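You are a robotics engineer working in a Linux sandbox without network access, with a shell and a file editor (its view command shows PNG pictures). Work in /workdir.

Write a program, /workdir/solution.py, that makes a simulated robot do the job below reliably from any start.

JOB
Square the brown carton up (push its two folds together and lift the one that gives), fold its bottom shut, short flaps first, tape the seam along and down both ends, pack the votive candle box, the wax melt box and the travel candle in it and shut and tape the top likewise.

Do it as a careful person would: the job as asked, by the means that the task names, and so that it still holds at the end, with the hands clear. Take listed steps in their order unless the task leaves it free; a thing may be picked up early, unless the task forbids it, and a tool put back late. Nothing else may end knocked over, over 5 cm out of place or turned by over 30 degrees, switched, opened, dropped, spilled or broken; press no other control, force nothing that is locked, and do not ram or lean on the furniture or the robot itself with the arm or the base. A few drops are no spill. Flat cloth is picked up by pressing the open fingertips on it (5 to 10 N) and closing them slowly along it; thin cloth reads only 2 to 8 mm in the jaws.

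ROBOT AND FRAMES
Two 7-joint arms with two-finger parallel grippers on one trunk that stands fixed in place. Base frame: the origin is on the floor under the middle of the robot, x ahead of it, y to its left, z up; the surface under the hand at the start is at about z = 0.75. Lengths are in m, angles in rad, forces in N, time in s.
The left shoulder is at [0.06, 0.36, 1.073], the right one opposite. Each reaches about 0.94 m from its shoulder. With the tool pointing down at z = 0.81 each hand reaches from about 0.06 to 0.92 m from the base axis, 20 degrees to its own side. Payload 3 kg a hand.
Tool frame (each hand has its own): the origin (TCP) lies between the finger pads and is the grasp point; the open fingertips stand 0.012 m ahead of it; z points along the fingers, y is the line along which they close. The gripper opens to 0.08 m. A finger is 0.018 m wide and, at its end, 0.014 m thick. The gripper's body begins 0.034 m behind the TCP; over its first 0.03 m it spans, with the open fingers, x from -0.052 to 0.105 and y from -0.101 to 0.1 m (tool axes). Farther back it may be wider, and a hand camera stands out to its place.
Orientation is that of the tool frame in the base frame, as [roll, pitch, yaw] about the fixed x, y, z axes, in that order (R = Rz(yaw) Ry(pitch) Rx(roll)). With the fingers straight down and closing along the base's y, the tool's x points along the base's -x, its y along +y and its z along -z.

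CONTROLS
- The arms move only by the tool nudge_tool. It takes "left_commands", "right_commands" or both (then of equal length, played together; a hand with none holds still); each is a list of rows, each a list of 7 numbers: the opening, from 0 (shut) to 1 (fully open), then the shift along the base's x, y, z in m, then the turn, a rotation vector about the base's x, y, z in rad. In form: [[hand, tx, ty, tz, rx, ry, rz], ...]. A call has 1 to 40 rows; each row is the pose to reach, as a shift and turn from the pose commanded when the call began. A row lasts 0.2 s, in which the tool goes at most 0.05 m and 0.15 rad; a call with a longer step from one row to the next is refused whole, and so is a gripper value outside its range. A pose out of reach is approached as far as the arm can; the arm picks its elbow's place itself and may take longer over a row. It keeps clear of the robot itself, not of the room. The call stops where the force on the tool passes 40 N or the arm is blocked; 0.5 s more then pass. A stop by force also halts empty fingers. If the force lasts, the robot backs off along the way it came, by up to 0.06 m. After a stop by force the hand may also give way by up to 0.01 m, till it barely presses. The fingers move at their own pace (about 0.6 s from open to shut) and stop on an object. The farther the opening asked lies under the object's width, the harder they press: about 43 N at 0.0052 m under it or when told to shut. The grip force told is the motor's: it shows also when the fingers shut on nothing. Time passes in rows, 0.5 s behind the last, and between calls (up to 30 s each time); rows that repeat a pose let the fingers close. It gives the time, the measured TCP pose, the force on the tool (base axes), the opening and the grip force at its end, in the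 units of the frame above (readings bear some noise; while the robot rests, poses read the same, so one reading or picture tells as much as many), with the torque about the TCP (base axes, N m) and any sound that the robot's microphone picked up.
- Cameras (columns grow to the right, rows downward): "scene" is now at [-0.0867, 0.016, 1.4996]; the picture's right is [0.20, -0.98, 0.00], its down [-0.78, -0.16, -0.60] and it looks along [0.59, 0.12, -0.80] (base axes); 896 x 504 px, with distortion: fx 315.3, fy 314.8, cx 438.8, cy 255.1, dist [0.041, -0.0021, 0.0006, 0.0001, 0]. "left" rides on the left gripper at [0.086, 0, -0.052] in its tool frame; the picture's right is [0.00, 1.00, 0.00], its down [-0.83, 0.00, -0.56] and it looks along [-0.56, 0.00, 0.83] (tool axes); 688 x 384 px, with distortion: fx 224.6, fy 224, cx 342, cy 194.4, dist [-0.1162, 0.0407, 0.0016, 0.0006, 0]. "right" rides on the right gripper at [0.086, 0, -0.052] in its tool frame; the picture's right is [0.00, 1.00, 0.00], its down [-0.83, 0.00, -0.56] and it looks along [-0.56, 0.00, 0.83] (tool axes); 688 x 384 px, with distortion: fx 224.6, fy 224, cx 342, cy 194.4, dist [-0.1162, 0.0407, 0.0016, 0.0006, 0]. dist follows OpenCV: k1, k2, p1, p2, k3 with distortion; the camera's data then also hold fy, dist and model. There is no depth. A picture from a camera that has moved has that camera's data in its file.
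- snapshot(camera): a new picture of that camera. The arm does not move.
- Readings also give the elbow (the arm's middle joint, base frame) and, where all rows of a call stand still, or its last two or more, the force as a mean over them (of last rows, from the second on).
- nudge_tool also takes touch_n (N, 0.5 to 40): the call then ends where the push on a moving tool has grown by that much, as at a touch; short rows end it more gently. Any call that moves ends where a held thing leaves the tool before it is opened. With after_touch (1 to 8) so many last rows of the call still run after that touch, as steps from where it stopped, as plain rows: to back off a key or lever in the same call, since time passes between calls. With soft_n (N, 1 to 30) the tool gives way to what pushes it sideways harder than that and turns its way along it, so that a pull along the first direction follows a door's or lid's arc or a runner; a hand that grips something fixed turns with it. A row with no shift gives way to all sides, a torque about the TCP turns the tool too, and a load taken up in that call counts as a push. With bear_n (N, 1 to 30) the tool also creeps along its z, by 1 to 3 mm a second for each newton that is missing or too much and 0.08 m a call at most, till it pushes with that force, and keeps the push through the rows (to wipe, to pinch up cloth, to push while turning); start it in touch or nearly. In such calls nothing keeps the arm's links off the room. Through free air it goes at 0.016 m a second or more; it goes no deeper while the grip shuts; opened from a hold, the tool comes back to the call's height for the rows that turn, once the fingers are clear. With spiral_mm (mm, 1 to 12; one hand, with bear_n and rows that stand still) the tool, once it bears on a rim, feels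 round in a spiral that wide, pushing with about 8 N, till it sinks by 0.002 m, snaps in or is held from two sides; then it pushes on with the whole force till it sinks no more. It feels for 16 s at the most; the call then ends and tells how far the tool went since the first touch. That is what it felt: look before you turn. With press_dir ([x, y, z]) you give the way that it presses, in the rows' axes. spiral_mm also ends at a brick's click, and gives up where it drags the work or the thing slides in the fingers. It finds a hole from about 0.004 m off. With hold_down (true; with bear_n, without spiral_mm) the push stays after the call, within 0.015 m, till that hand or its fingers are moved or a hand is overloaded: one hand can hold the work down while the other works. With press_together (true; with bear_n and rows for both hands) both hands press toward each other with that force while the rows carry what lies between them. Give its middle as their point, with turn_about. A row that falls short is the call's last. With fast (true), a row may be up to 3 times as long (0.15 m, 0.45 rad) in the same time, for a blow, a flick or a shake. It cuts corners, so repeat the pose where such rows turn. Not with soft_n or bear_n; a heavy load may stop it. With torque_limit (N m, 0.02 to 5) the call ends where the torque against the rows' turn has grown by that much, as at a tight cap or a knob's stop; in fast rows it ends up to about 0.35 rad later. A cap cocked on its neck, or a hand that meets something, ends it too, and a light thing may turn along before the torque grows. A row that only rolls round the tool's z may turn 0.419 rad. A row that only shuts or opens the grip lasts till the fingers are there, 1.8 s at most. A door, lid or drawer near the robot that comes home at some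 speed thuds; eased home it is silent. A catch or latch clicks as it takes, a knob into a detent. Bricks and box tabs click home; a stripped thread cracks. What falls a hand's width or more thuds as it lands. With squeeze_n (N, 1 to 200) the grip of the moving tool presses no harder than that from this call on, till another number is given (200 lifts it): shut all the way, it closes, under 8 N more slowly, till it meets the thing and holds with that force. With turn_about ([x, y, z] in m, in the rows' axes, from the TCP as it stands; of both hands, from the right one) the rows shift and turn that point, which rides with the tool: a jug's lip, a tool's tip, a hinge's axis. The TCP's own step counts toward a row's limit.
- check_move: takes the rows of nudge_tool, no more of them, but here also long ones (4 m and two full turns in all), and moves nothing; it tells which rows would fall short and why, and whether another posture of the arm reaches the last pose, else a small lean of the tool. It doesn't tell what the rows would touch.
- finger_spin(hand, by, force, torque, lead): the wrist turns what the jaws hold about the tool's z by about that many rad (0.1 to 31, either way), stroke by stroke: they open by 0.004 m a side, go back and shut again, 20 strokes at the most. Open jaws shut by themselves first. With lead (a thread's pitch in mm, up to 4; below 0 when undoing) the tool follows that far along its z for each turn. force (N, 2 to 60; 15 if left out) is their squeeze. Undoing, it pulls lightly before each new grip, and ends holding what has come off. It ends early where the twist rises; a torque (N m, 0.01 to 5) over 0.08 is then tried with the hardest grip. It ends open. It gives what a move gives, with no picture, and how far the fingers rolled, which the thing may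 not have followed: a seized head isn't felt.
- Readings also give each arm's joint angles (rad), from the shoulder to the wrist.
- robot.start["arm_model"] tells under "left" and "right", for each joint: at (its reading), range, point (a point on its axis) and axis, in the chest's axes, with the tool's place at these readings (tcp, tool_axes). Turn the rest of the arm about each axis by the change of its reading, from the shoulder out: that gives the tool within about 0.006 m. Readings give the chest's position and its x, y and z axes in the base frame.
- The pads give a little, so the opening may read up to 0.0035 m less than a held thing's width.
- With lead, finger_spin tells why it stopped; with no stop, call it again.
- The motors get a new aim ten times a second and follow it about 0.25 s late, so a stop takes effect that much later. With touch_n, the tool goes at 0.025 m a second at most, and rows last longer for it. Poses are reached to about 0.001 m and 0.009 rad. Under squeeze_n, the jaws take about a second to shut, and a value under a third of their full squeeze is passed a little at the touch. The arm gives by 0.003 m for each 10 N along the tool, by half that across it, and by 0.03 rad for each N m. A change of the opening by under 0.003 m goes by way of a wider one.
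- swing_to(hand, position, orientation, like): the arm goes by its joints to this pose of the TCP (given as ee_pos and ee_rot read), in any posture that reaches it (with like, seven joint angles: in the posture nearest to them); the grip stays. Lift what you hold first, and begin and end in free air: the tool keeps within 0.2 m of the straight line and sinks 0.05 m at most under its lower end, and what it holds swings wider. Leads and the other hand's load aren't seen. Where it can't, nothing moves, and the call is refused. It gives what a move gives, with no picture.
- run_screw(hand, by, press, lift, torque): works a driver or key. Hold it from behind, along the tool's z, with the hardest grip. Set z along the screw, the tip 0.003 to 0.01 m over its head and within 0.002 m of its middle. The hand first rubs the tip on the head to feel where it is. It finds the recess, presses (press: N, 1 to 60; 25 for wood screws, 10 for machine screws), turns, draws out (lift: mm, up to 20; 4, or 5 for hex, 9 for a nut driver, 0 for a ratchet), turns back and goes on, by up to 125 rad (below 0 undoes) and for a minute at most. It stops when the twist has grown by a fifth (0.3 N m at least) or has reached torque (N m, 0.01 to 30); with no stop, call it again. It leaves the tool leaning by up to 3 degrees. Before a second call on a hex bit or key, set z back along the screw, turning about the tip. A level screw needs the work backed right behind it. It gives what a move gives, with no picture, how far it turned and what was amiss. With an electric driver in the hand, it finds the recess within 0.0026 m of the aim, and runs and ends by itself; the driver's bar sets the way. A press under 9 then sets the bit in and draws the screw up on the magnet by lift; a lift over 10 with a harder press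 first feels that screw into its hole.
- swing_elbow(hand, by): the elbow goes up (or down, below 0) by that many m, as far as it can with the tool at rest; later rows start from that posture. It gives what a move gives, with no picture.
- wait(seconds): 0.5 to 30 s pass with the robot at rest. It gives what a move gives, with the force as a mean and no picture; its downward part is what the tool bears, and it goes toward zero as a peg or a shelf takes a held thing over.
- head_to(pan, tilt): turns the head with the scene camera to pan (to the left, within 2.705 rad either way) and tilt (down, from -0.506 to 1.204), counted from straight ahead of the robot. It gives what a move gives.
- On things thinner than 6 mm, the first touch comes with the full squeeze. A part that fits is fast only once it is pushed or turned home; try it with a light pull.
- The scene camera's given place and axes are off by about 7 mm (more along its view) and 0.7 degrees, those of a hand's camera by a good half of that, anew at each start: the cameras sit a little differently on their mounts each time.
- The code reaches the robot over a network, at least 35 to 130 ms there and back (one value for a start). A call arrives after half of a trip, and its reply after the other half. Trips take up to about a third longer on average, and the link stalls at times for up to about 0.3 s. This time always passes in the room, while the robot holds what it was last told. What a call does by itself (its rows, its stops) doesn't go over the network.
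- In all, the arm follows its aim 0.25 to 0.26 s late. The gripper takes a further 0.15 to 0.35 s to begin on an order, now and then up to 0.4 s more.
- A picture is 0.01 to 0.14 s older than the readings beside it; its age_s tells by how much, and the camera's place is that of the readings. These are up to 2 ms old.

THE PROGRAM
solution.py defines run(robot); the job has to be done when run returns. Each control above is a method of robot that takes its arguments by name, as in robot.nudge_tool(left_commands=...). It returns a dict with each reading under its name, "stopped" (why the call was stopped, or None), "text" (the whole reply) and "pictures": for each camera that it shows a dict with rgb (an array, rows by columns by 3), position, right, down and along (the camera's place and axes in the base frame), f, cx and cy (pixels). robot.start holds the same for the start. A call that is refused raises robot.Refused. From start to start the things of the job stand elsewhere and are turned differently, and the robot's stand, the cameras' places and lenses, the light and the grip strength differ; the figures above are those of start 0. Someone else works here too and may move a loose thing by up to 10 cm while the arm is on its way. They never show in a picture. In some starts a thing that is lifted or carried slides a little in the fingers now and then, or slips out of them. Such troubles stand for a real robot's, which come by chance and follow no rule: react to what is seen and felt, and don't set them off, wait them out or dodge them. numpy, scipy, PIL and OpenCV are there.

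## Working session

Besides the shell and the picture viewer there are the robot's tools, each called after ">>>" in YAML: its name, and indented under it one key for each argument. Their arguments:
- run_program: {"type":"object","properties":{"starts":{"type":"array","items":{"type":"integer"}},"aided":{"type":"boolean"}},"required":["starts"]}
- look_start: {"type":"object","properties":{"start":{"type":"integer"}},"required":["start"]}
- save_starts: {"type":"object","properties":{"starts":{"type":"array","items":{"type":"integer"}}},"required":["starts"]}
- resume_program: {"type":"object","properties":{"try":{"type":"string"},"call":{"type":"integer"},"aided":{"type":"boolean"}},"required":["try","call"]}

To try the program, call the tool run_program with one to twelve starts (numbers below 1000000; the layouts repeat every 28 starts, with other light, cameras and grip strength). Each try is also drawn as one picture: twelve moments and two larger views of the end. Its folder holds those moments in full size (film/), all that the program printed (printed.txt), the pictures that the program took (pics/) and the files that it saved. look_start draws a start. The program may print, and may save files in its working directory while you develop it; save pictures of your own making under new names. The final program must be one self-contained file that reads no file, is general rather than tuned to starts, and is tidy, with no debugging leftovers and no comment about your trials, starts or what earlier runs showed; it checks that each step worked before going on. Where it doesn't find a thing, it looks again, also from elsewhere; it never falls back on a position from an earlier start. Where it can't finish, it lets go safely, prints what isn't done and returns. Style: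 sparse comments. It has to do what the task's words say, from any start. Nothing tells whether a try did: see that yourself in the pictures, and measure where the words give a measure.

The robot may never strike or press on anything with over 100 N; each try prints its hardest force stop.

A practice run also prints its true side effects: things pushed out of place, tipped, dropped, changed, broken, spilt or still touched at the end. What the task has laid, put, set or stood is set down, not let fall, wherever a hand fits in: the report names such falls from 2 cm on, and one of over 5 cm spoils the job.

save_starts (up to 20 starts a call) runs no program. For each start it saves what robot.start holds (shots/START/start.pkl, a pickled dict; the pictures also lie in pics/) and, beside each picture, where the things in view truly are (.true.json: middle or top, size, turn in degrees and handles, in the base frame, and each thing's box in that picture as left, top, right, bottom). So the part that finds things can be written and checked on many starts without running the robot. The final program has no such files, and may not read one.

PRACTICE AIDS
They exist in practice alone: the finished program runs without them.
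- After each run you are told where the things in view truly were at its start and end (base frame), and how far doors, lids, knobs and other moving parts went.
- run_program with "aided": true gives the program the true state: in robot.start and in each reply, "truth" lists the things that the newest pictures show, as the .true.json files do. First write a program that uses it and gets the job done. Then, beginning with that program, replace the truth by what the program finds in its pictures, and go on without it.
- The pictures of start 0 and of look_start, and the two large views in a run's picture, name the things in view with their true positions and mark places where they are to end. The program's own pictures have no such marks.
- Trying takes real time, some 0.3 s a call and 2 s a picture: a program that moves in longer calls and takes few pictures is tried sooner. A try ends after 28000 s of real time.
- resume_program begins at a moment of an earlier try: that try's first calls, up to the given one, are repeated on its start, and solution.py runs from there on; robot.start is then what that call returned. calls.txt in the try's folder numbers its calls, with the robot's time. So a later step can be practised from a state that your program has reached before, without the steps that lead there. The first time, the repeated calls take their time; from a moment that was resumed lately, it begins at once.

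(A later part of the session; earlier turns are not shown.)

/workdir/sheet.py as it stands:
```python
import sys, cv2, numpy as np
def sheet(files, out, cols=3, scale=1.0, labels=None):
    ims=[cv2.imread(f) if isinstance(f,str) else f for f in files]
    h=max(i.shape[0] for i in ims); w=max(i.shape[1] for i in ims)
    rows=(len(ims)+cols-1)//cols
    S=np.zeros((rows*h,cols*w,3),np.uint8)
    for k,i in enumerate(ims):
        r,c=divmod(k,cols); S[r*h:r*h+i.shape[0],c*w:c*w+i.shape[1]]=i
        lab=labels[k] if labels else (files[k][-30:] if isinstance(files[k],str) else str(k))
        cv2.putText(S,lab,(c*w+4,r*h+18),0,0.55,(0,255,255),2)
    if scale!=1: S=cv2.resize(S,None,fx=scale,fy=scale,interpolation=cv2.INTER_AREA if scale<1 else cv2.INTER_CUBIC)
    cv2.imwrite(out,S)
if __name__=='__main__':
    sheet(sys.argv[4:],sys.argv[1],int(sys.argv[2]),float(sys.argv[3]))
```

View /workdir/v/a.png

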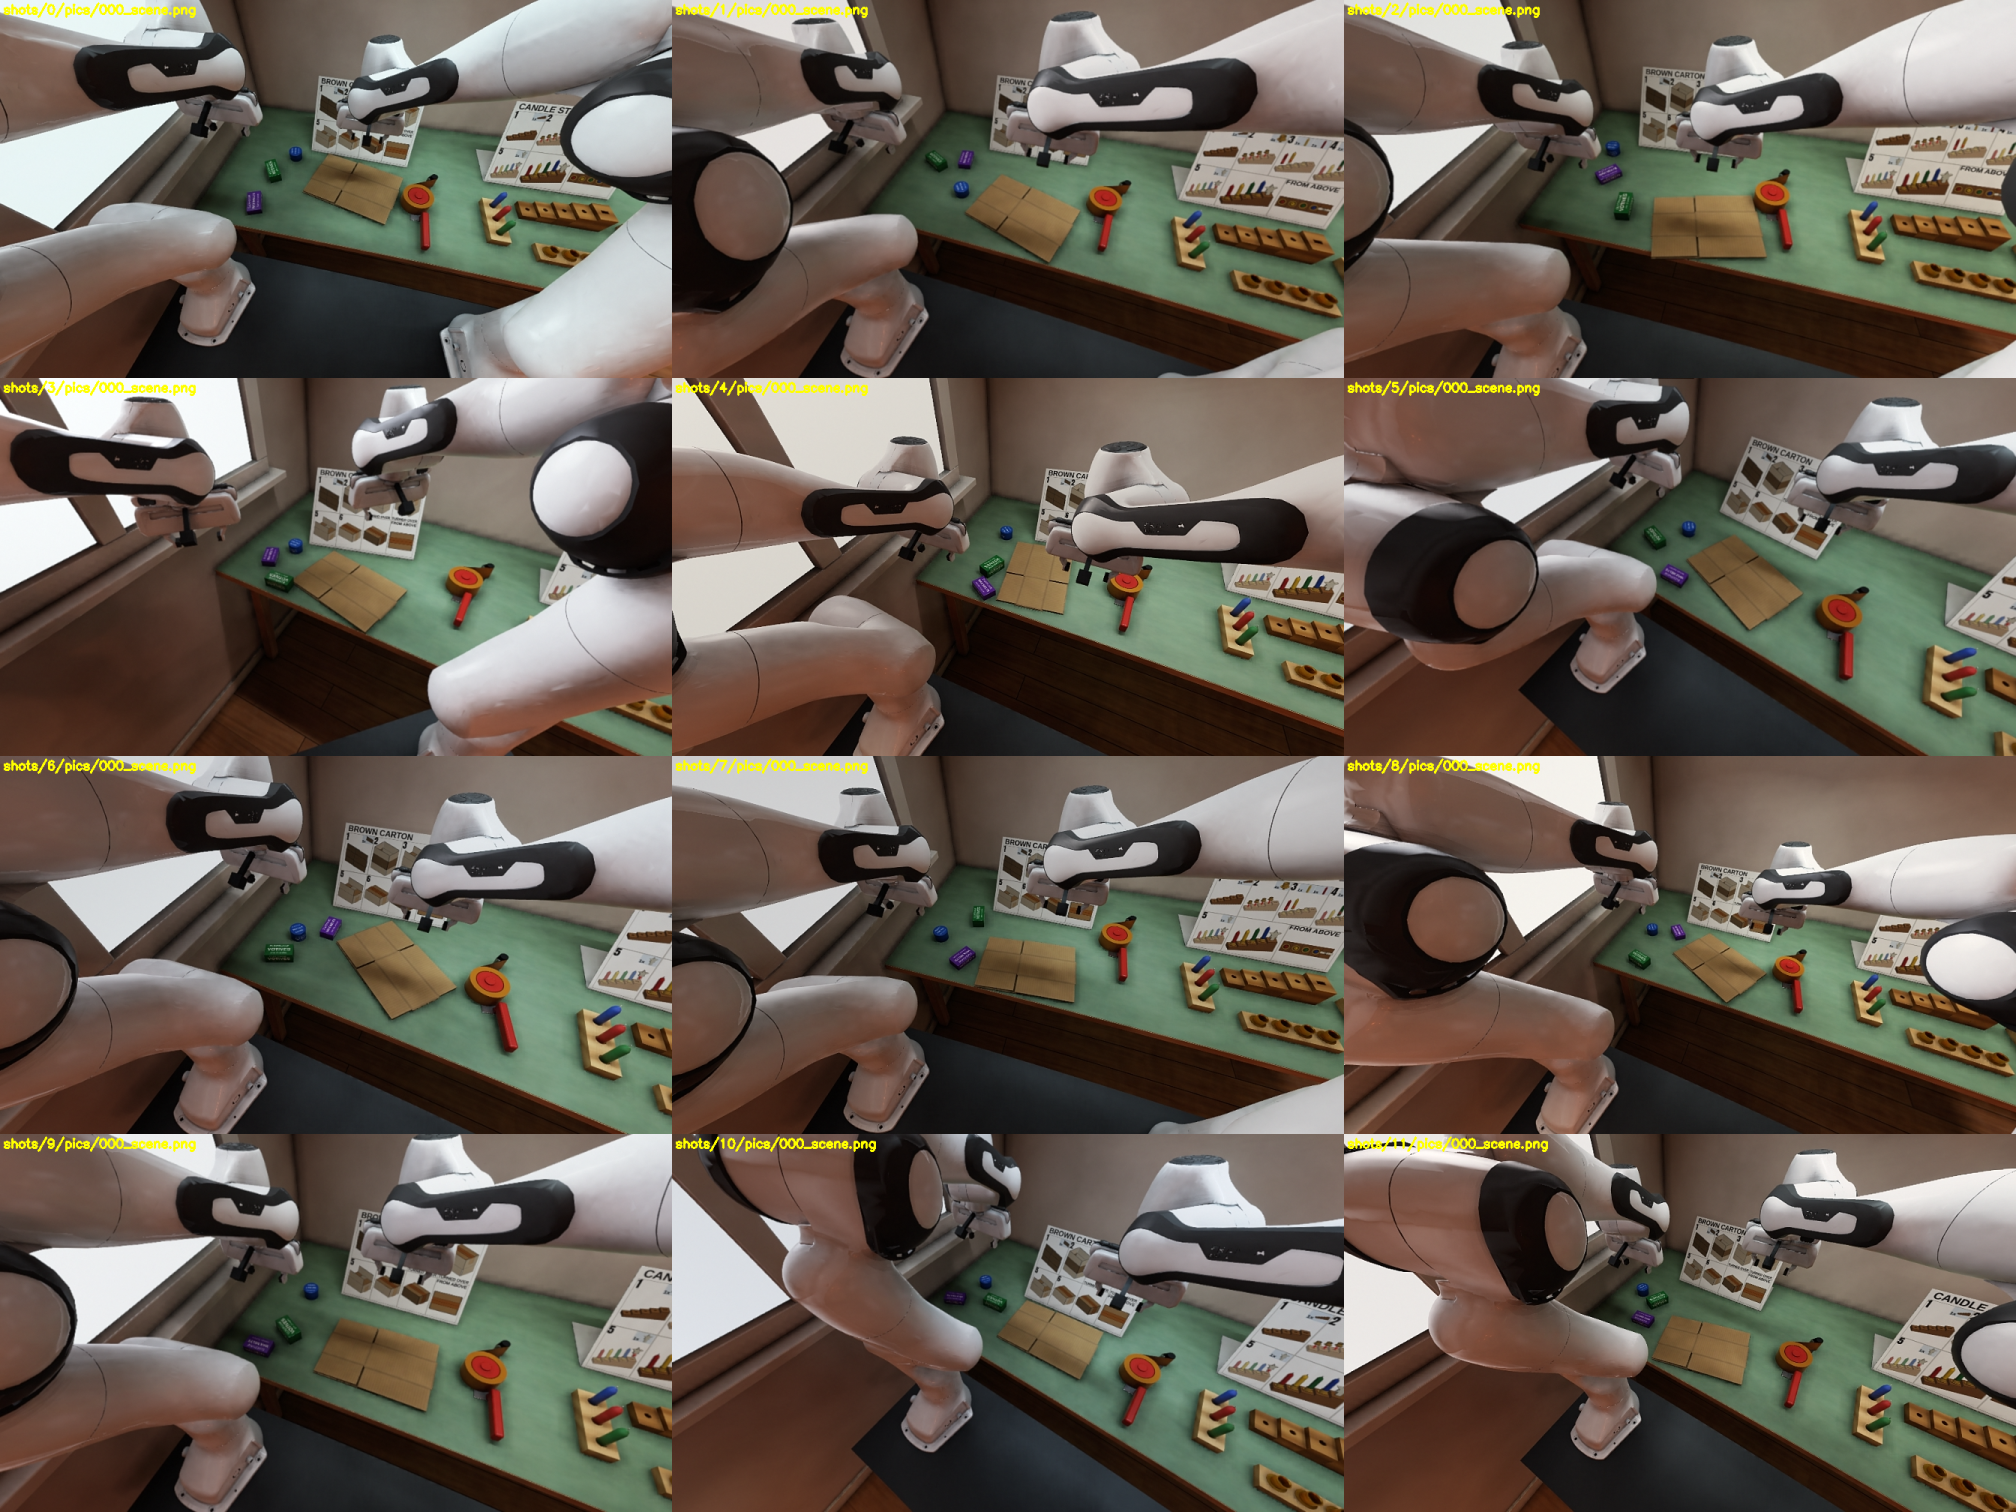

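```bash
cd /workdir; python3 sheet.py v/a.png 4 0.56 shots/{12,13,14,15,16,17,18,19,20,21,22,23,24,25,26,27}/pics/000_scene.png
python3 - <<'E'
import json,pickle
for s in range(28):
    T={}
    for c in ('scene','left','right'):
        for t in json.load(open(f'shots/{s}/pics/000_{c}.true.json'))['things']: T[t['name']]=t
    st=pickle.load(open(f'shots/{s}/start.pkl','rb'))
    def f(n):
        t=T.get(n)
        if not t: return '   -   '
        c=t.get('centre',t.get('top'))
        return f"({c[0]:.2f},{c[1]:5.2f},{t['yaw']:4.0f})"
    print(f'{s:2d}','in',f('brown carton inside'),'gun',f('red tape gun'),'leaf',f('carton leaflet'),'vot',f('votive candle box'),'wax',f('wax melt box'),'can',f('travel candle'), [n for n in T if 'carton' not in n and n not in('red tape gun','votive candle box','wax melt box','travel candle')], T['brown carton inside']['size'], T['brown carton inside']['top'][2])
E
cat shots/9/pics/000_scene.true.json | python3 -c "
import json,sys
for t in json.load(sys.stdin)['things']: print(t)"
```

```text
 0 in (0.49, 0.11,-104) gun (0.44,-0.21,  -1) leaf (0.76, 0.04, -92) vot (0.51, 0.37,  33) wax (0.34, 0.38,  22) can (0.62, 0.30,-166) [] [0.188, 0.128] 0.823
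 1 in (0.45, 0.19,-107) gun (0.54,-0.16,  -7) leaf    -    vot (0.61, 0.51,-119) wax (0.66, 0.40,   9) can (0.49, 0.35,-142) [] [0.188, 0.128] 0.823
 2 in (0.42, 0.11, -76) gun (0.59,-0.15,   8) leaf    -    vot (0.48, 0.33,   9) wax (0.62, 0.44, -42) can (0.75, 0.47, -82) [] [0.188, 0.128] 0.823
 3 in (0.65,-0.24,-149) gun (0.47,-0.67, -48) leaf (0.87,-0.47,-120) vot (0.69,-0.08,  49) wax (0.84,-0.07, -21) can (0.87,-0.18,-136) [] [0.188, 0.128] 0.823
 4 in (0.59, 0.17,   8) gun (0.66,-0.10,  -3) leaf    -    vot (0.61, 0.39, 157) wax (0.50, 0.37,-123) can (0.83, 0.42,-133) [] [0.188, 0.128] 0.823
 5 in (0.46, 0.24,-113) gun (0.45,-0.16,  11) leaf (0.81, 0.16, -95) vot (0.44, 0.51,  68) wax (0.33, 0.35,  91) can (0.55, 0.43,  35) [] [0.188, 0.128] 0.823
 6 in (0.55, 0.17,-129) gun (0.52,-0.21,  14) leaf (0.85, 0.18, -83) vot (0.42, 0.43, -66) wax (0.60, 0.33,   1) can (0.53, 0.42, -40) [] [0.188, 0.128] 0.823
 7 in (0.43, 0.15, -85) gun (0.66,-0.22,   0) leaf (0.83, 0.09, -90) vot (0.67, 0.34,  17) wax (0.45, 0.32, 153) can (0.53, 0.44, 160) [] [0.188, 0.128] 0.823
 8 in (0.64, 0.21,-121) gun (0.66,-0.16,   5) leaf (0.97, 0.14, -90) vot (0.52, 0.44,-107) wax (0.77, 0.36,  40) can (0.73, 0.48,-144) ['advent candle'] [0.188, 0.128] 0.823
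 9 in (0.40, 0.16, -90) gun (0.46,-0.21,   5) leaf (0.77, 0.09, -90) vot (0.43, 0.40,  58) wax (0.34, 0.45,  93) can (0.63, 0.40, 110) [] [0.188, 0.128] 0.823
10 in (0.43, 0.28, -89) gun (0.44,-0.11,  -3) leaf (0.70, 0.20, -88) vot (0.48, 0.48,  93) wax (0.41, 0.64, 116) can (0.56, 0.59, 147) [] [0.188, 0.128] 0.823
11 in (0.36, 0.29, -77) gun (0.49,-0.09,   1) leaf (0.82, 0.31, -90) vot (0.53, 0.52, 152) wax (0.40, 0.51,  95) can (0.55, 0.62, 161) [] [0.188, 0.128] 0.823
12 in (0.52, 0.23,-115) gun (0.48,-0.12,   6) leaf (0.81, 0.20, -91) vot (0.39, 0.37,  87) wax (0.46, 0.52,  69) can (0.66, 0.46, 174) [] [0.188, 0.128] 0.823
13 in (0.59,-0.28,-122) gun (0.43,-0.62, -49) leaf    -    vot (0.83,-0.27,  99) wax (0.85,-0.06,-118) can (0.93,-0.16,  18) [] [0.188, 0.128] 0.823
14 in (0.50, 0.21, -72) gun (0.56,-0.12,  13) leaf (0.86, 0.06, -95) vot (0.60, 0.42, -86) wax (0.48, 0.39,  84) can (0.74, 0.36, -34) [] [0.188, 0.128] 0.823
15 in (0.49, 0.14,-101) gun (0.48,-0.20,   9) leaf (0.85, 0.08, -86) vot (0.56, 0.45, -63) wax (0.45, 0.43, -94) can (0.69, 0.36, 143) [] [0.188, 0.128] 0.823
16 in (0.49, 0.16,-105) gun (0.60,-0.26, -16) leaf (0.88, 0.11, -93) vot (0.55, 0.37,  45) wax (0.44, 0.37,  66) can (0.69, 0.33, -25) [] [0.188, 0.128] 0.823
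17 in (0.44, 0.06,  -5) gun (0.54,-0.15,   6) leaf (0.81, 0.18,-100) vot (0.42, 0.33, 115) wax (0.59, 0.30,   7) can (0.51, 0.41,  18) [] [0.188, 0.128] 0.823
18 in (0.42, 0.20,  17) gun (0.47,-0.04,  13) leaf (0.78, 0.16, -97) vot (0.48, 0.57, -44) wax (0.32, 0.45, 105) can (0.46, 0.47,  14) [] [0.188, 0.128] 0.823
19 in (0.60, 0.21, -90) gun (0.66,-0.16,   5) leaf    -    vot (0.67, 0.49, 115) wax (0.58, 0.51, -86) can (0.70, 0.36, -35) [] [0.188, 0.128] 0.823
20 in (0.47, 0.25, -55) gun (0.56,-0.10,   0) leaf (0.87, 0.21, -85) vot (0.51, 0.48,-103) wax (0.42, 0.47, -57) can (0.65, 0.52,-100) [] [0.188, 0.128] 0.823
21 in (0.61, 0.32,-108) gun (0.59,-0.14,  13) leaf    -    vot (0.47, 0.49, -70) wax (0.42, 0.34,  16) can (0.72, 0.48, 161) [] [0.188, 0.128] 0.823
22 in (0.67,-0.32,-120) gun (0.43,-0.56, -28) leaf    -    vot (0.78,-0.14,  22) wax (0.71,-0.09,-138) can (0.86,-0.05,  47) [] [0.188, 0.128] 0.823
23 in (0.41, 0.28, -99) gun (0.53,-0.11,  18) leaf (0.88, 0.26, -88) vot (0.57, 0.59,  13) wax (0.38, 0.47,  36) can (0.68, 0.47,  56) ['advent candle'] [0.188, 0.128] 0.823
24 in (0.61, 0.20, -81) gun (0.58,-0.15,   4) leaf    -    vot (0.58, 0.39, 179) wax (0.50, 0.51, -94) can (0.62, 0.53, -92) [] [0.188, 0.128] 0.823
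25 in (0.50, 0.19, -93) gun (0.68,-0.18,  -4) leaf (0.79, 0.20, -83) vot (0.58, 0.53, 170) wax (0.54, 0.39, -36) can (0.43, 0.36, -82) [] [0.188, 0.128] 0.823
26 in (0.55, 0.19, -82) gun (0.57,-0.14, -13) leaf    -    vot (0.57, 0.38, -86) wax (0.42, 0.35, -94) can (0.58, 0.50,-172) [] [0.188, 0.128] 0.823
27 in (0.41, 0.23,-124) gun (0.55,-0.20,   5) leaf (0.69, 0.12, -93) vot (0.43, 0.47, 140) wax (0.32, 0.41,  66) can (0.54, 0.46, -53) [] [0.188, 0.128] 0.823
{'name': 'brown carton', 'centre': [0.44, 0.16, 0.752], 'size': [0.2, 0.096, 0.004], 'yaw': -90.0, 'tilt': 0, 'foot_top_z': [0.75, 0.753]}
{'name': 'votive candle box', 'centre': [0.43, 0.395, 0.77], 'size': [0.09, 0.046, 0.04], 'yaw': 58.0, 'tilt': 0, 'foot_top_z': [0.75, 0.79], 'box': [367, 241, 403, 281]}
{'name': 'brown carton inside', 'top': [0.398, 0.16, 0.823], 'size': [0.188, 0.128], 'yaw': -90.0}
{'name': 'wax melt box', 'centre': [0.338, 0.453, 0.764], 'size': [0.085, 0.05, 0.028], 'yaw': 93.0, 'tilt': 0, 'foot_top_z': [0.75, 0.778], 'box': [323, 267, 367, 299]}
{'name': 'travel candle', 'centre': [0.626, 0.402, 0.77], 'size': [0.056, 0.056, 0.04], 'yaw': 110.0, 'tilt': 0, 'foot_top_z': [0.75, 0.79], 'box': [404, 198, 425, 221]}
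{'name': 'brown carton back wall', 'centre': [0.44, 0.02, 0.761], 'moves': 'turns', 'axis': [-1.0, 0.0, 0.0], 'pivot': [0.44, -0.08, 0.759], 'now': 178.0, 'shut_open': [90.0, 0.0], 'box': [485, 278, 583, 341]}
{'name': 'brown carton back top flap', 'centre': [0.524, 0.02, 0.761], 'handles': [[0.551, 0.02, 0.761]], 'moves': 'turns', 'axis': [0.0, 1.0, 0.0], 'pivot': [0.488, 0.02, 0.761], 'now': 0.0, 'shut_open': [90.0, 0.0], 'box': [499, 258, 586, 304]}
{'name': 'brown carton front top flap', 'centre': [0.524, 0.16, 0.752], 'handles': [[0.551, 0.16, 0.752]], 'moves': 'turns', 'axis': [0.0, -1.0, 0.0], 'pivot': [0.488, 0.16, 0.752], 'now': 0.0, 'shut_open': [90.0, 0.0], 'box': [455, 245, 506, 278]}
{'name': 'brown carton left wall', 'centre': [0.44, 0.19, 0.758], 'moves': 'turns', 'axis': [-1.0, 0.0, 0.0], 'pivot': [0.44, 0.12, 0.759], 'now': 2.0, 'shut_open': [90.0, 0.0], 'box': [429, 264, 497, 309]}
{'name': 'brown carton left top flap', 'centre': [0.52, 0.19, 0.758], 'handles': [[0.547, 0.19, 0.758]], 'moves': 'turns', 'axis': [0.0, 1.0, -0.03], 'pivot': [0.484, 0.19, 0.758], 'now': 0.0, 'shut_open': [90.0, 0.0], 'box': [444, 245, 504, 279]}
{'name': 'brown carton back bottom flap', 'centre': [0.356, 0.02, 0.761], 'handles': [[0.329, -0.012, 0.761]], 'moves': 'turns', 'axis': [0.0, -1.0, 0.0], 'pivot': [0.392, 0.02, 0.761], 'now': 0.0, 'shut_open': [90.0, 0.0], 'box': [477, 310, 574, 371]}
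{'name': 'brown carton front bottom flap', 'centre': [0.356, 0.16, 0.752], 'handles': [[0.329, 0.192, 0.752]], 'moves': 'turns', 'axis': [0.0, 1.0, 0.0], 'pivot': [0.392, 0.16, 0.752], 'now': 0.0, 'shut_open': [90.0, 0.0], 'box': [417, 311, 501, 347]}
{'name': 'brown carton left bottom flap', 'centre': [0.36, 0.19, 0.758], 'handles': [[0.333, 0.168, 0.759]], 'moves': 'turns', 'axis': [0.0, -1.0, 0.03], 'pivot': [0.396, 0.19, 0.758], 'now': 0.0, 'shut_open': [90.0, 0.0], 'box': [418, 291, 485, 335]}
{'name': 'carton leaflet', 'centre': [0.769, 0.09, 0.883], 'size': [0.42, 0.193, 0.265], 'yaw': -90.0, 'tilt': 0, 'foot_top_z': [0.75, 1.015], 'box': [455, 98, 652, 256]}
{'name': 'red tape gun', 'centre': [0.459, -0.213, 0.779], 'size': [0.307, 0.125, 0.058], 'yaw': 5.0, 'tilt': 0, 'foot_top_z': [0.75, 0.808], 'handles': [[0.367, -0.238, 0.779]], 'box': [613, 275, 683, 410]}
```

View /workdir/v/a.png

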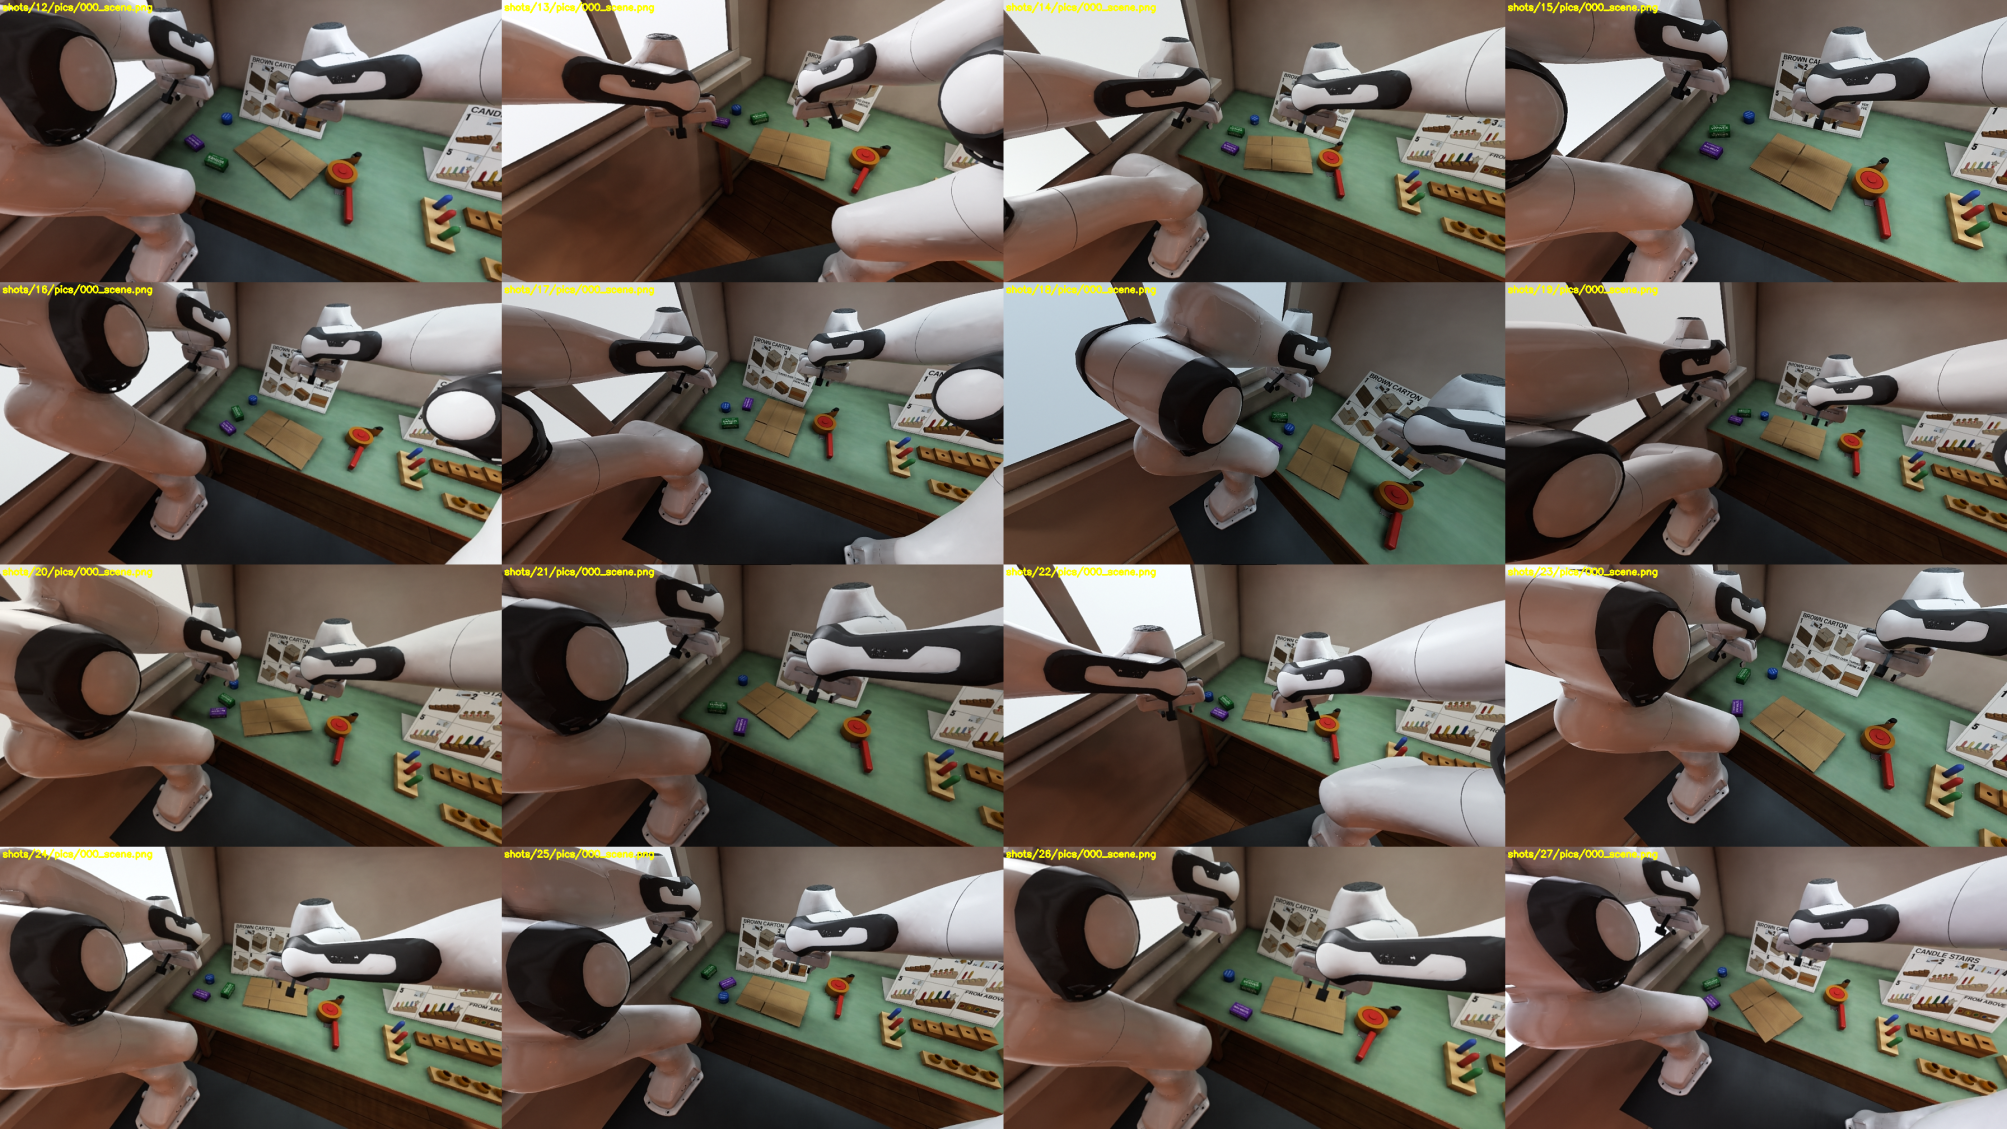

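```bash
cd /workdir; cat > lib0.py <<'E'
import numpy as np, cv2
from scipy.spatial.transform import Rotation as Rot
def Rz(a): return Rot.from_rotvec([0,0,a]).as_matrix()
def Ry(a): return Rot.from_rotvec([0,a,0]).as_matrix()
def Rx(a): return Rot.from_rotvec([a,0,0]).as_matrix()
DOWN=np.diag([-1.,1,-1])
def unit(v):
    v=np.asarray(v,float); return v/np.linalg.norm(v)
class Bot:
    def __init__(s,robot):
        s.r=robot; s.last=robot.start
        s.p={};s.R={};s.g={}
        for h in('left','right'):
            s.sync(h); s.g[h]=min(1,s.last[h+'_grip_width']/0.08)
    def sync(s,h):
        s.p[h]=np.array(s.last[h+'_ee_pos']); s.R[h]=Rot.from_euler('xyz',s.last[h+'_ee_rot']).as_matrix()
    def move(s,h,p=None,R=None,g=None,step=0.04,turn=0.13,**kw):
        p=s.p[h] if p is None else np.array(p,float); R=s.R[h] if R is None else R
        if g is not None: s.g[h]=g
        d=p-s.p[h]; w=Rot.from_matrix(R@s.R[h].T).as_rotvec()
        n=max(1,int(np.ceil(max(np.linalg.norm(d)/step,np.linalg.norm(w)/turn))))
        rows=[[s.g[h],*(d*k/n),*(w*k/n)] for k in range(1,n+1)]
        s.last=s.r.nudge_tool(**{h+'_commands':[[float(x) for x in r] for r in rows]},**kw)
        s.p[h]=p; s.R[h]=R
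        e=np.linalg.norm(np.array(s.last[h+'_ee_pos'])-p)
        if s.last['stopped'] or e>0.004:
            print('STOP',h,s.last['stopped'],e); s.sync(h)
        return s.last
    def cam_pose(s,pos,target,up=(0,0,1)):
        a=unit(np.array(target)-np.array(pos)); r=unit(np.cross(a,up)); d=np.cross(a,r)
        C=np.array([[0,1,0],[-0.8267,0,-0.5625],[-0.5625,0,0.8267]]).T
        R=np.array([r,d,a]).T@C.T
        R=Rot.from_matrix(R).as_matrix()
        return np.array(pos)-R@np.array([0.086,0,-0.052]),R
E
cat lib0.py > solution.py; cat >> solution.py <<'E'
def run(robot):
    b=Bot(robot)
    print([m for m in dir(robot) if not m.startswith('_')])
    print(robot.start.keys())
    r=b.move('right',[0.45,0.09,1.0],Ry(-0.35)@DOWN)
    print(r['text']); print(r.keys(), r['pictures'].keys())
    for pos,tg in [([0.52,0.09,0.98],[0.74,0.09,0.87]),([0.58,0.17,0.97],[0.74,0.17,0.89]),([0.58,0.0,0.97],[0.74,0.0,0.89])]:
        p,R=b.cam_pose(pos,tg,up=(0,0,-1))
        print(p,R)
        r=b.move('right',p,R)
        r=robot.snapshot(camera='right')
    print(r['text'])
    b.move('right',[0.45,0.0,1.0],DOWN)
    for p,R in [([0.47,-0.21,0.90],Ry(0.5)@DOWN),([0.53,-0.21,0.86],Ry(0.3)@DOWN),([0.50,-0.19,0.85],Rz(-1.2)@DOWN),([0.50,-0.23,0.85],Rz(1.2)@DOWN)]:
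        r=b.move('right',p,R)
        r=robot.snapshot(camera='right')
    b.move('right',[0.45,-0.45,1.0],DOWN)
    robot.snapshot(camera='scene')
    r=robot.check_move(right_commands=[[1,0.8,0,0,0,0,0]])
    print(r)
E
```

```text
(no output)
```

>>> run_program:
  starts: [9]
  aided: true

```text
start 9: the program ran to its end; ended at 24 s after 19 calls; force stops 0; side effects: none; picture: runs/003_start9/film.png
truly, at the start (base frame, m): brown carton middle [0.44, 0.16, 0.752], turned -90.0 degrees; votive candle box middle [0.43, 0.395, 0.77], turned 58.0 degrees; brown carton inside top [0.398, 0.16, 0.823], turned -90.0 degrees; wax melt box middle [0.338, 0.453, 0.764], turned 93.0 degrees; travel candle middle [0.626, 0.402, 0.77], turned 110.0 degrees; brown carton back wall middle [0.44, 0.02, 0.761], turned to 178.0 degrees (shut 90.0, open 0.0); brown carton back top flap middle [0.524, 0.02, 0.761], turned to 0.0 degrees (shut 90.0, open 0.0); brown carton front top flap middle [0.524, 0.16, 0.752], turned to 0.0 degrees (shut 90.0, open 0.0); brown carton left wall middle [0.44, 0.19, 0.758], turned to 2.0 degrees (shut 90.0, open 0.0); brown carton left top flap middle [0.52, 0.19, 0.758], turned to 0.0 degrees (shut 90.0, open 0.0); brown carton back bottom flap middle [0.356, 0.02, 0.761], turned to 0.0 degrees (shut 90.0, open 0.0); brown carton front bottom flap middle [0.356, 0.16, 0.752], turned to 0.0 degrees (shut 90.0, open 0.0); brown carton left bottom flap middle [0.36, 0.19, 0.758], turned to 0.0 degrees (shut 90.0, open 0.0); carton leaflet middle [0.769, 0.09, 0.883], turned -90.0 degrees; red tape gun middle [0.459, -0.213, 0.779], turned 5.0 degrees
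truly, at the end (base frame, m): brown carton middle [0.44, 0.16, 0.752], turned -90.0 degrees; votive candle box middle [0.43, 0.395, 0.77], turned 58.0 degrees; brown carton inside top [0.398, 0.16, 0.823], turned -90.0 degrees; wax melt box middle [0.338, 0.453, 0.764], turned 93.0 degrees; travel candle middle [0.626, 0.402, 0.77], turned 110.0 degrees; advent candle middle [0.45, -0.465, 0.808], turned 90.0 degrees; advent candle middle [0.395, -0.465, 0.808], turned 90.0 degrees; advent candle middle [0.505, -0.465, 0.808], turned 90.0 degrees; candle block middle [0.45, -0.465, 0.765], turned -90.0 degrees; candle cup middle [0.36, -0.602, 0.778], turned 90.0 degrees; candle cup middle [0.36, -0.654, 0.778], turned 90.0 degrees; red tape gun middle [0.459, -0.213, 0.779], turned 5.0 degrees; cup block middle [0.36, -0.68, 0.761], turned -90.0 degrees; stepped holder middle [0.52, -0.68, 0.786], turned -90.0 degrees; brown carton left bottom flap middle [0.36, 0.19, 0.758], turned to 0.0 degrees (shut 90.0, open 0.0); brown carton left wall middle [0.44, 0.19, 0.758], turned to 2.0 degrees (shut 90.0, open 0.0)
truly, parts that move: brown carton back wall turns from 90 (shut) to 0 (open) degrees: 178 at the start, 178 to 178 on the way, 178 at the end; brown carton back top flap turns from 90 (shut) to 0 (open) degrees: 0 at the start, 0 to 0 on the way, 0 at the end; brown carton front top flap turns from 90 (shut) to 0 (open) degrees: 0 at the start, 0 to 0 on the way, 0 at the end; brown carton left wall turns from 90 (shut) to 0 (open) degrees: 2 at the start, 2 to 2 on the way, 2 at the end; brown carton left top flap turns from 90 (shut) to 0 (open) degrees: 0 at the start, 0 to 0 on the way, 0 at the end; brown carton back bottom flap turns from 90 (shut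) to 0 (open) degrees: 0 at the start, 0 to 0 on the way, 0 at the end; brown carton front bottom flap turns from 90 (shut) to 0 (open) degrees: 0 at the start, 0 to 0 on the way, 0 at the end; brown carton left bottom flap turns from 90 (shut) to 0 (open) degrees: 0 at the start, 0 to 0 on the way, 0 at the end
from here)', 'truth': [{'name': 'brown carton', 'centre': [0.44, 0.16, 0.752], 'size': [0.2, 0.096, 0.004], 'yaw': -90.0, 'tilt': 0, 'foot_top_z': [0.75, 0.753]}, {'name': 'votive candle box', 'centre': [0.43, 0.395, 0.77], 'size': [0.09, 0.046, 0.04], 'yaw': 58.0, 'tilt': 0, 'foot_top_z': [0.75, 0.79]}, {'name': 'brown carton inside', 'top': [0.398, 0.16, 0.823], 'size': [0.188, 0.128], 'yaw': -90.0}, {'name': 'wax melt box', 'centre': [0.338, 0.453, 0.764], 'size': [0.085, 0.05, 0.028], 'yaw': 93.0, 'tilt': 0, 'foot_top_z': [0.75, 0.778]}, {'name': 'travel candle', 'centre': [0.626, 0.402, 0.77], 'size': [0.056, 0.056, 0.04], 'yaw': 110.0, 'tilt': 0, 'foot_top_z': [0.75, 0.79]}, {'name': 'advent candle', 'centre': [0.45, -0.465, 0.808], 'size': [0.02, 0.02, 0.1], 'yaw': 90.0, 'tilt': 0, 'foot_top_z': [0.758, 0.858]}, {'name': 'advent candle', 'centre': [0.395, -0.465, 0.808], 'size': [0.02, 0.02, 0.1], 'yaw': 90.0, 'tilt': 0, 'foot_top_z': [0.758, 0.858]}, {'name': 'advent candle', 'centre': [0.505, -0.465, 0.808], 'size': [0.02, 0.02, 0.1], 'yaw': 90.0, 'tilt': 0, 'foot_top_z': [0.758, 0.858]}, {'name': 'candle block', 'centre': [0.45, -0.465, 0.765], 'size': [0.06, 0.17, 0.03], 'yaw': -90.0, 'tilt': 0, 'foot_top_z': [0.75, 0.78]}, {'name': 'candle cup', 'centre': [0.36, -0.602, 0.778], 'size': [0.038, 0.038, 0.036], 'yaw': 90.0, 'tilt': 0, 'foot_top_z': [0.76, 0.796]}, {'name': 'red tape gun', 'centre': [0.459, -0.213, 0.779], 'size': [0.307, 0.125, 0.058], 'yaw':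 5.0, 'tilt': 0, 'foot_top_z': [0.75, 0.808], 'handles': [[0.367, -0.238, 0.779]]}, {'name': 'cup block', 'centre': [0.36, -0.68, 0.761], 'size': [0.216, 0.056, 0.022], 'yaw': -90.0, 'tilt': 0, 'foot_top_z': [0.75, 0.772]}, {'name': 'stepped holder', 'centre': [0.52, -0.68, 0.786], 'size': [0.24, 0.064, 0.072], 'yaw': -90.0, 'tilt': 0, 'foot_top_z': [0.75, 0.822]}, {'name': 'brown carton left bottom flap', 'centre': [0.36, 0.19, 0.758], 'handles': [[0.333, 0.168, 0.759]], 'moves': 'turns', 'axis': [0.0, -1.0, 0.03], 'pivot': [0.396, 0.19, 0.758], 'now': 0.0, 'shut_open': [90.0, 0.0]}, {'name': 'brown carton left wall', 'centre': [0.44, 0.19, 0.758], 'moves': 'turns', 'axis': [-1.0, 0.0, 0.0], 'pivot': [0.44, 0.12, 0.759], 'now': 2.0, 'shut_open': [90.0, 0.0]}, {'name': 'brown carton left top flap', 'centre': [0.52, 0.19, 0.758], 'handles': [[0.547, 0.19, 0.758]], 'moves': 'turns', 'axis': [0.0, 1.0, -0.03], 'pivot': [0.484, 0.19, 0.758], 'now': 0.0, 'shut_open': [90.0, 0.0]}], 'pictures': {}}
```

```bash
cd /workdir/runs/003_start9; ls -R . ; cat calls.txt; cut -c1-700 printed.txt
```

```text
.:
calls.txt
film
film.png
pics
printed.txt
solution.py

./film:
00_0s.png
01_0s.png
02_6s.png
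03_6s.png
04_12s.png
05_12s.png
06_21s.png
07_21s.png
08_24s.png
09_24s.png
10_24s.png
11_24s.png

./pics:
000_left.json
000_left.png
000_right.json
000_right.png
000_scene.json
000_scene.png
003_right.json
003_right.png
006_right.json
006_right.png
008_right.json
008_right.png
012_right.json
012_right.png
014_right.json
014_right.png
016_right.json
016_right.png
019_right.json
019_right.png
021_scene.json
021_scene.png
1 1.3 s nudge_tool
2 3.7 s nudge_tool
3 3.8 s snapshot
4 5.8 s nudge_tool
5 5.8 s snapshot
6 7.5 s nudge_tool
7 7.6 s snapshot
8 9.5 s nudge_tool
9 12.2 s nudge_tool
10 12.3 s snapshot
11 13.3 s nudge_tool
12 13.4 s snapshot
13 16.3 s nudge_tool
14 16.4 s snapshot
15 20.8 s nudge_tool
16 20.8 s snapshot
17 23.5 s nudge_tool
18 23.6 s snapshot
19 23.7 s check_move
['Refused', 'start']
dict_keys(['stopped', 'text', 't', 'left_ee_pos', 'left_ee_rot', 'left_contact_force', 'left_torque', 'left_grip_width', 'left_grip_force', 'left_joint angles', 'left_elbow', 'right_ee_pos', 'right_ee_rot', 'right_contact_force', 'right_torque', 'right_grip_width', 'right_grip_force', 'right_joint angles', 'right_elbow', 'chest position', 'chest axes', 'head pan, tilt', 'truth', 'pictures', 'arm_model'])
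t: 1.3
left_ee_pos: [0.3882, 0.4034, 1.0351]
left_ee_rot: [3.142, 0.0, -3.142]
left_contact_force: [0.6, 0.0, 0.3]
left_torque: [-0.02, 0.0, 0.03]
left_grip_width: 0.08
left_grip_force: 0.0
left_joint angles: [-0.131, -0.654, 0.0, 2.779, 0.0, 1.018, -0.131]
left_elbow: [-0.0653, 0.3433, 1.3758]
right_ee_pos: [0.4501, 0.0904, 1.0006]
right_ee_rot: [3.138, 0.351, 3.14]
right_contact_force: [-0.5, 0.4, -0.4]
right_torque: [-0.07, 0.06, 0.0]
right_grip_width: 0.0801
right_grip_force: 0.0
right_joint angles: [0.841, 0.136, 0.059, 2.152, -0.454, 0.679, 1.232]
right_elbow: [0.1382, -0.2633, 1.3728]
right joints allow a turn about the tool's z of: [0.873, -4.887]
chest position: [-0.0, 0.0001, 1.0729]
chest axes: [[1.0, 0.0, -0.0001], [0.0, 1.0, -0.0001], [0.0001, 0.0001, 1.0]]
head pan, tilt: [0.389, 0.86]
dict_keys(['stopped', 'text', 't', 'left_ee_pos', 'left_ee_rot', 'left_contact_force', 'left_torque', 'left_grip_width', 'left_grip_force', 'left_joint angles', 'left_elbow', 'right_ee_pos', 'right_ee_rot', 'right_contact_force', 'right_torque', 'right_grip_width', 'right_grip_force', 'right_joint angles', 'right_elbow', "right joints allow a turn about the tool's z of", 'chest position', 'chest axes', 'head pan, tilt', 'truth', 'pictures']) dict_keys([])
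[0.62044018 0.09       0.97656915] [[-0.87289698  0.          0.48790456]
 [ 0.          1.          0.        ]
 [-0.48790456  0.         -0.87289698]]
[0.68044018 0.17       0.96656915] [[-0.87289698  0.          0.48790456]
 [ 0.          1.          0.        ]
 [-0.48790456  0.         -0.87289698]]
[0.68044018 0.         0.96656915] [[-0.87289698  0.          0.48790456]
 [ 0.          1.          0.        ]
 [-0.48790456  0.         -0.87289698]]
taken
{'stopped': None, 'text': 'right hand would fall short: row 1 (row 1: the arm is stretched; short by 0.4 m and 0.0 rad; no clear posture reaches the last pose from here)', 'right hand would fall short': 'row 1 (row 1: the arm is stretched; short by 0.4 m and 0.0 rad; no clear posture reaches the last pose from here)', 'truth': [{'name': 'brown carton', 'centre': [0.44, 0.16, 0.752], 'size': [0.2, 0.096, 0.004], 'yaw': -90.0, 'tilt': 0, 'foot_top_z': [0.75, 0.753]}, {'name': 'votive candle box', 'centre': [0.43, 0.395, 0.77], 'size': [0.09, 0.046, 0.04], 'yaw': 58.0, 'tilt': 0, 'foot_top_z': [0.75, 0.79]}, {'name': 'brown carton inside', 'top': [0.398, 0.16, 0.823], 'size': [0.188, 0.128], 'y
```

View /workdir/runs/003_start9/film.png

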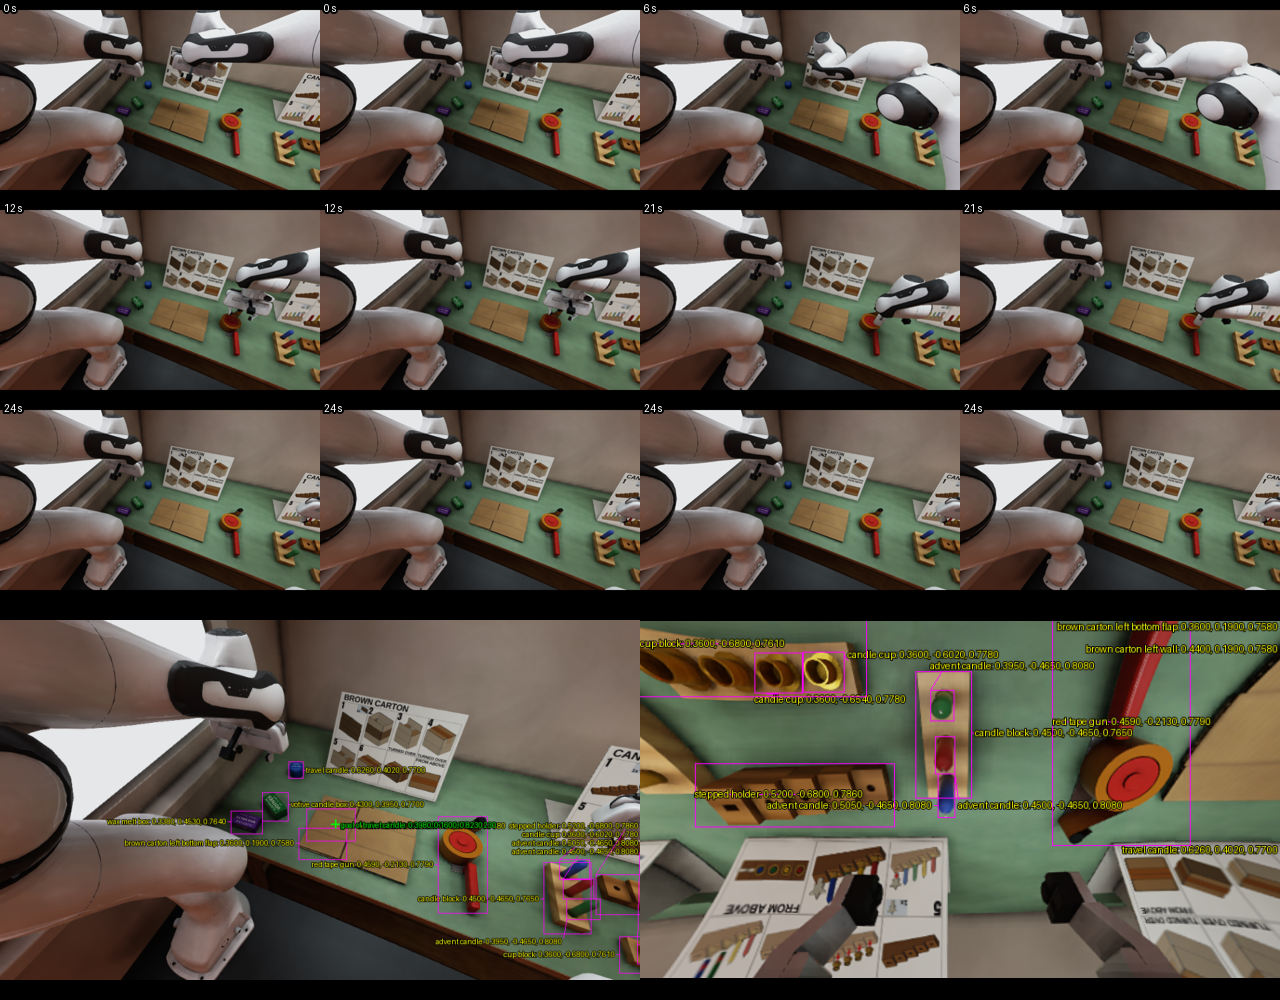

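```bash
cd /workdir; python3 - <<'E'
import cv2
from sheet import sheet
d='runs/003_start9/pics/'
sheet([cv2.rotate(cv2.imread(d+f),cv2.ROTATE_180) for f in ('003_right.png','006_right.png','008_right.png')],'v/a.png',2,1.45)
sheet([d+f for f in ('012_right.png','014_right.png','016_right.png','019_right.png')],'v/b.png',2,1.45)
E
```

```text
(no output)
```

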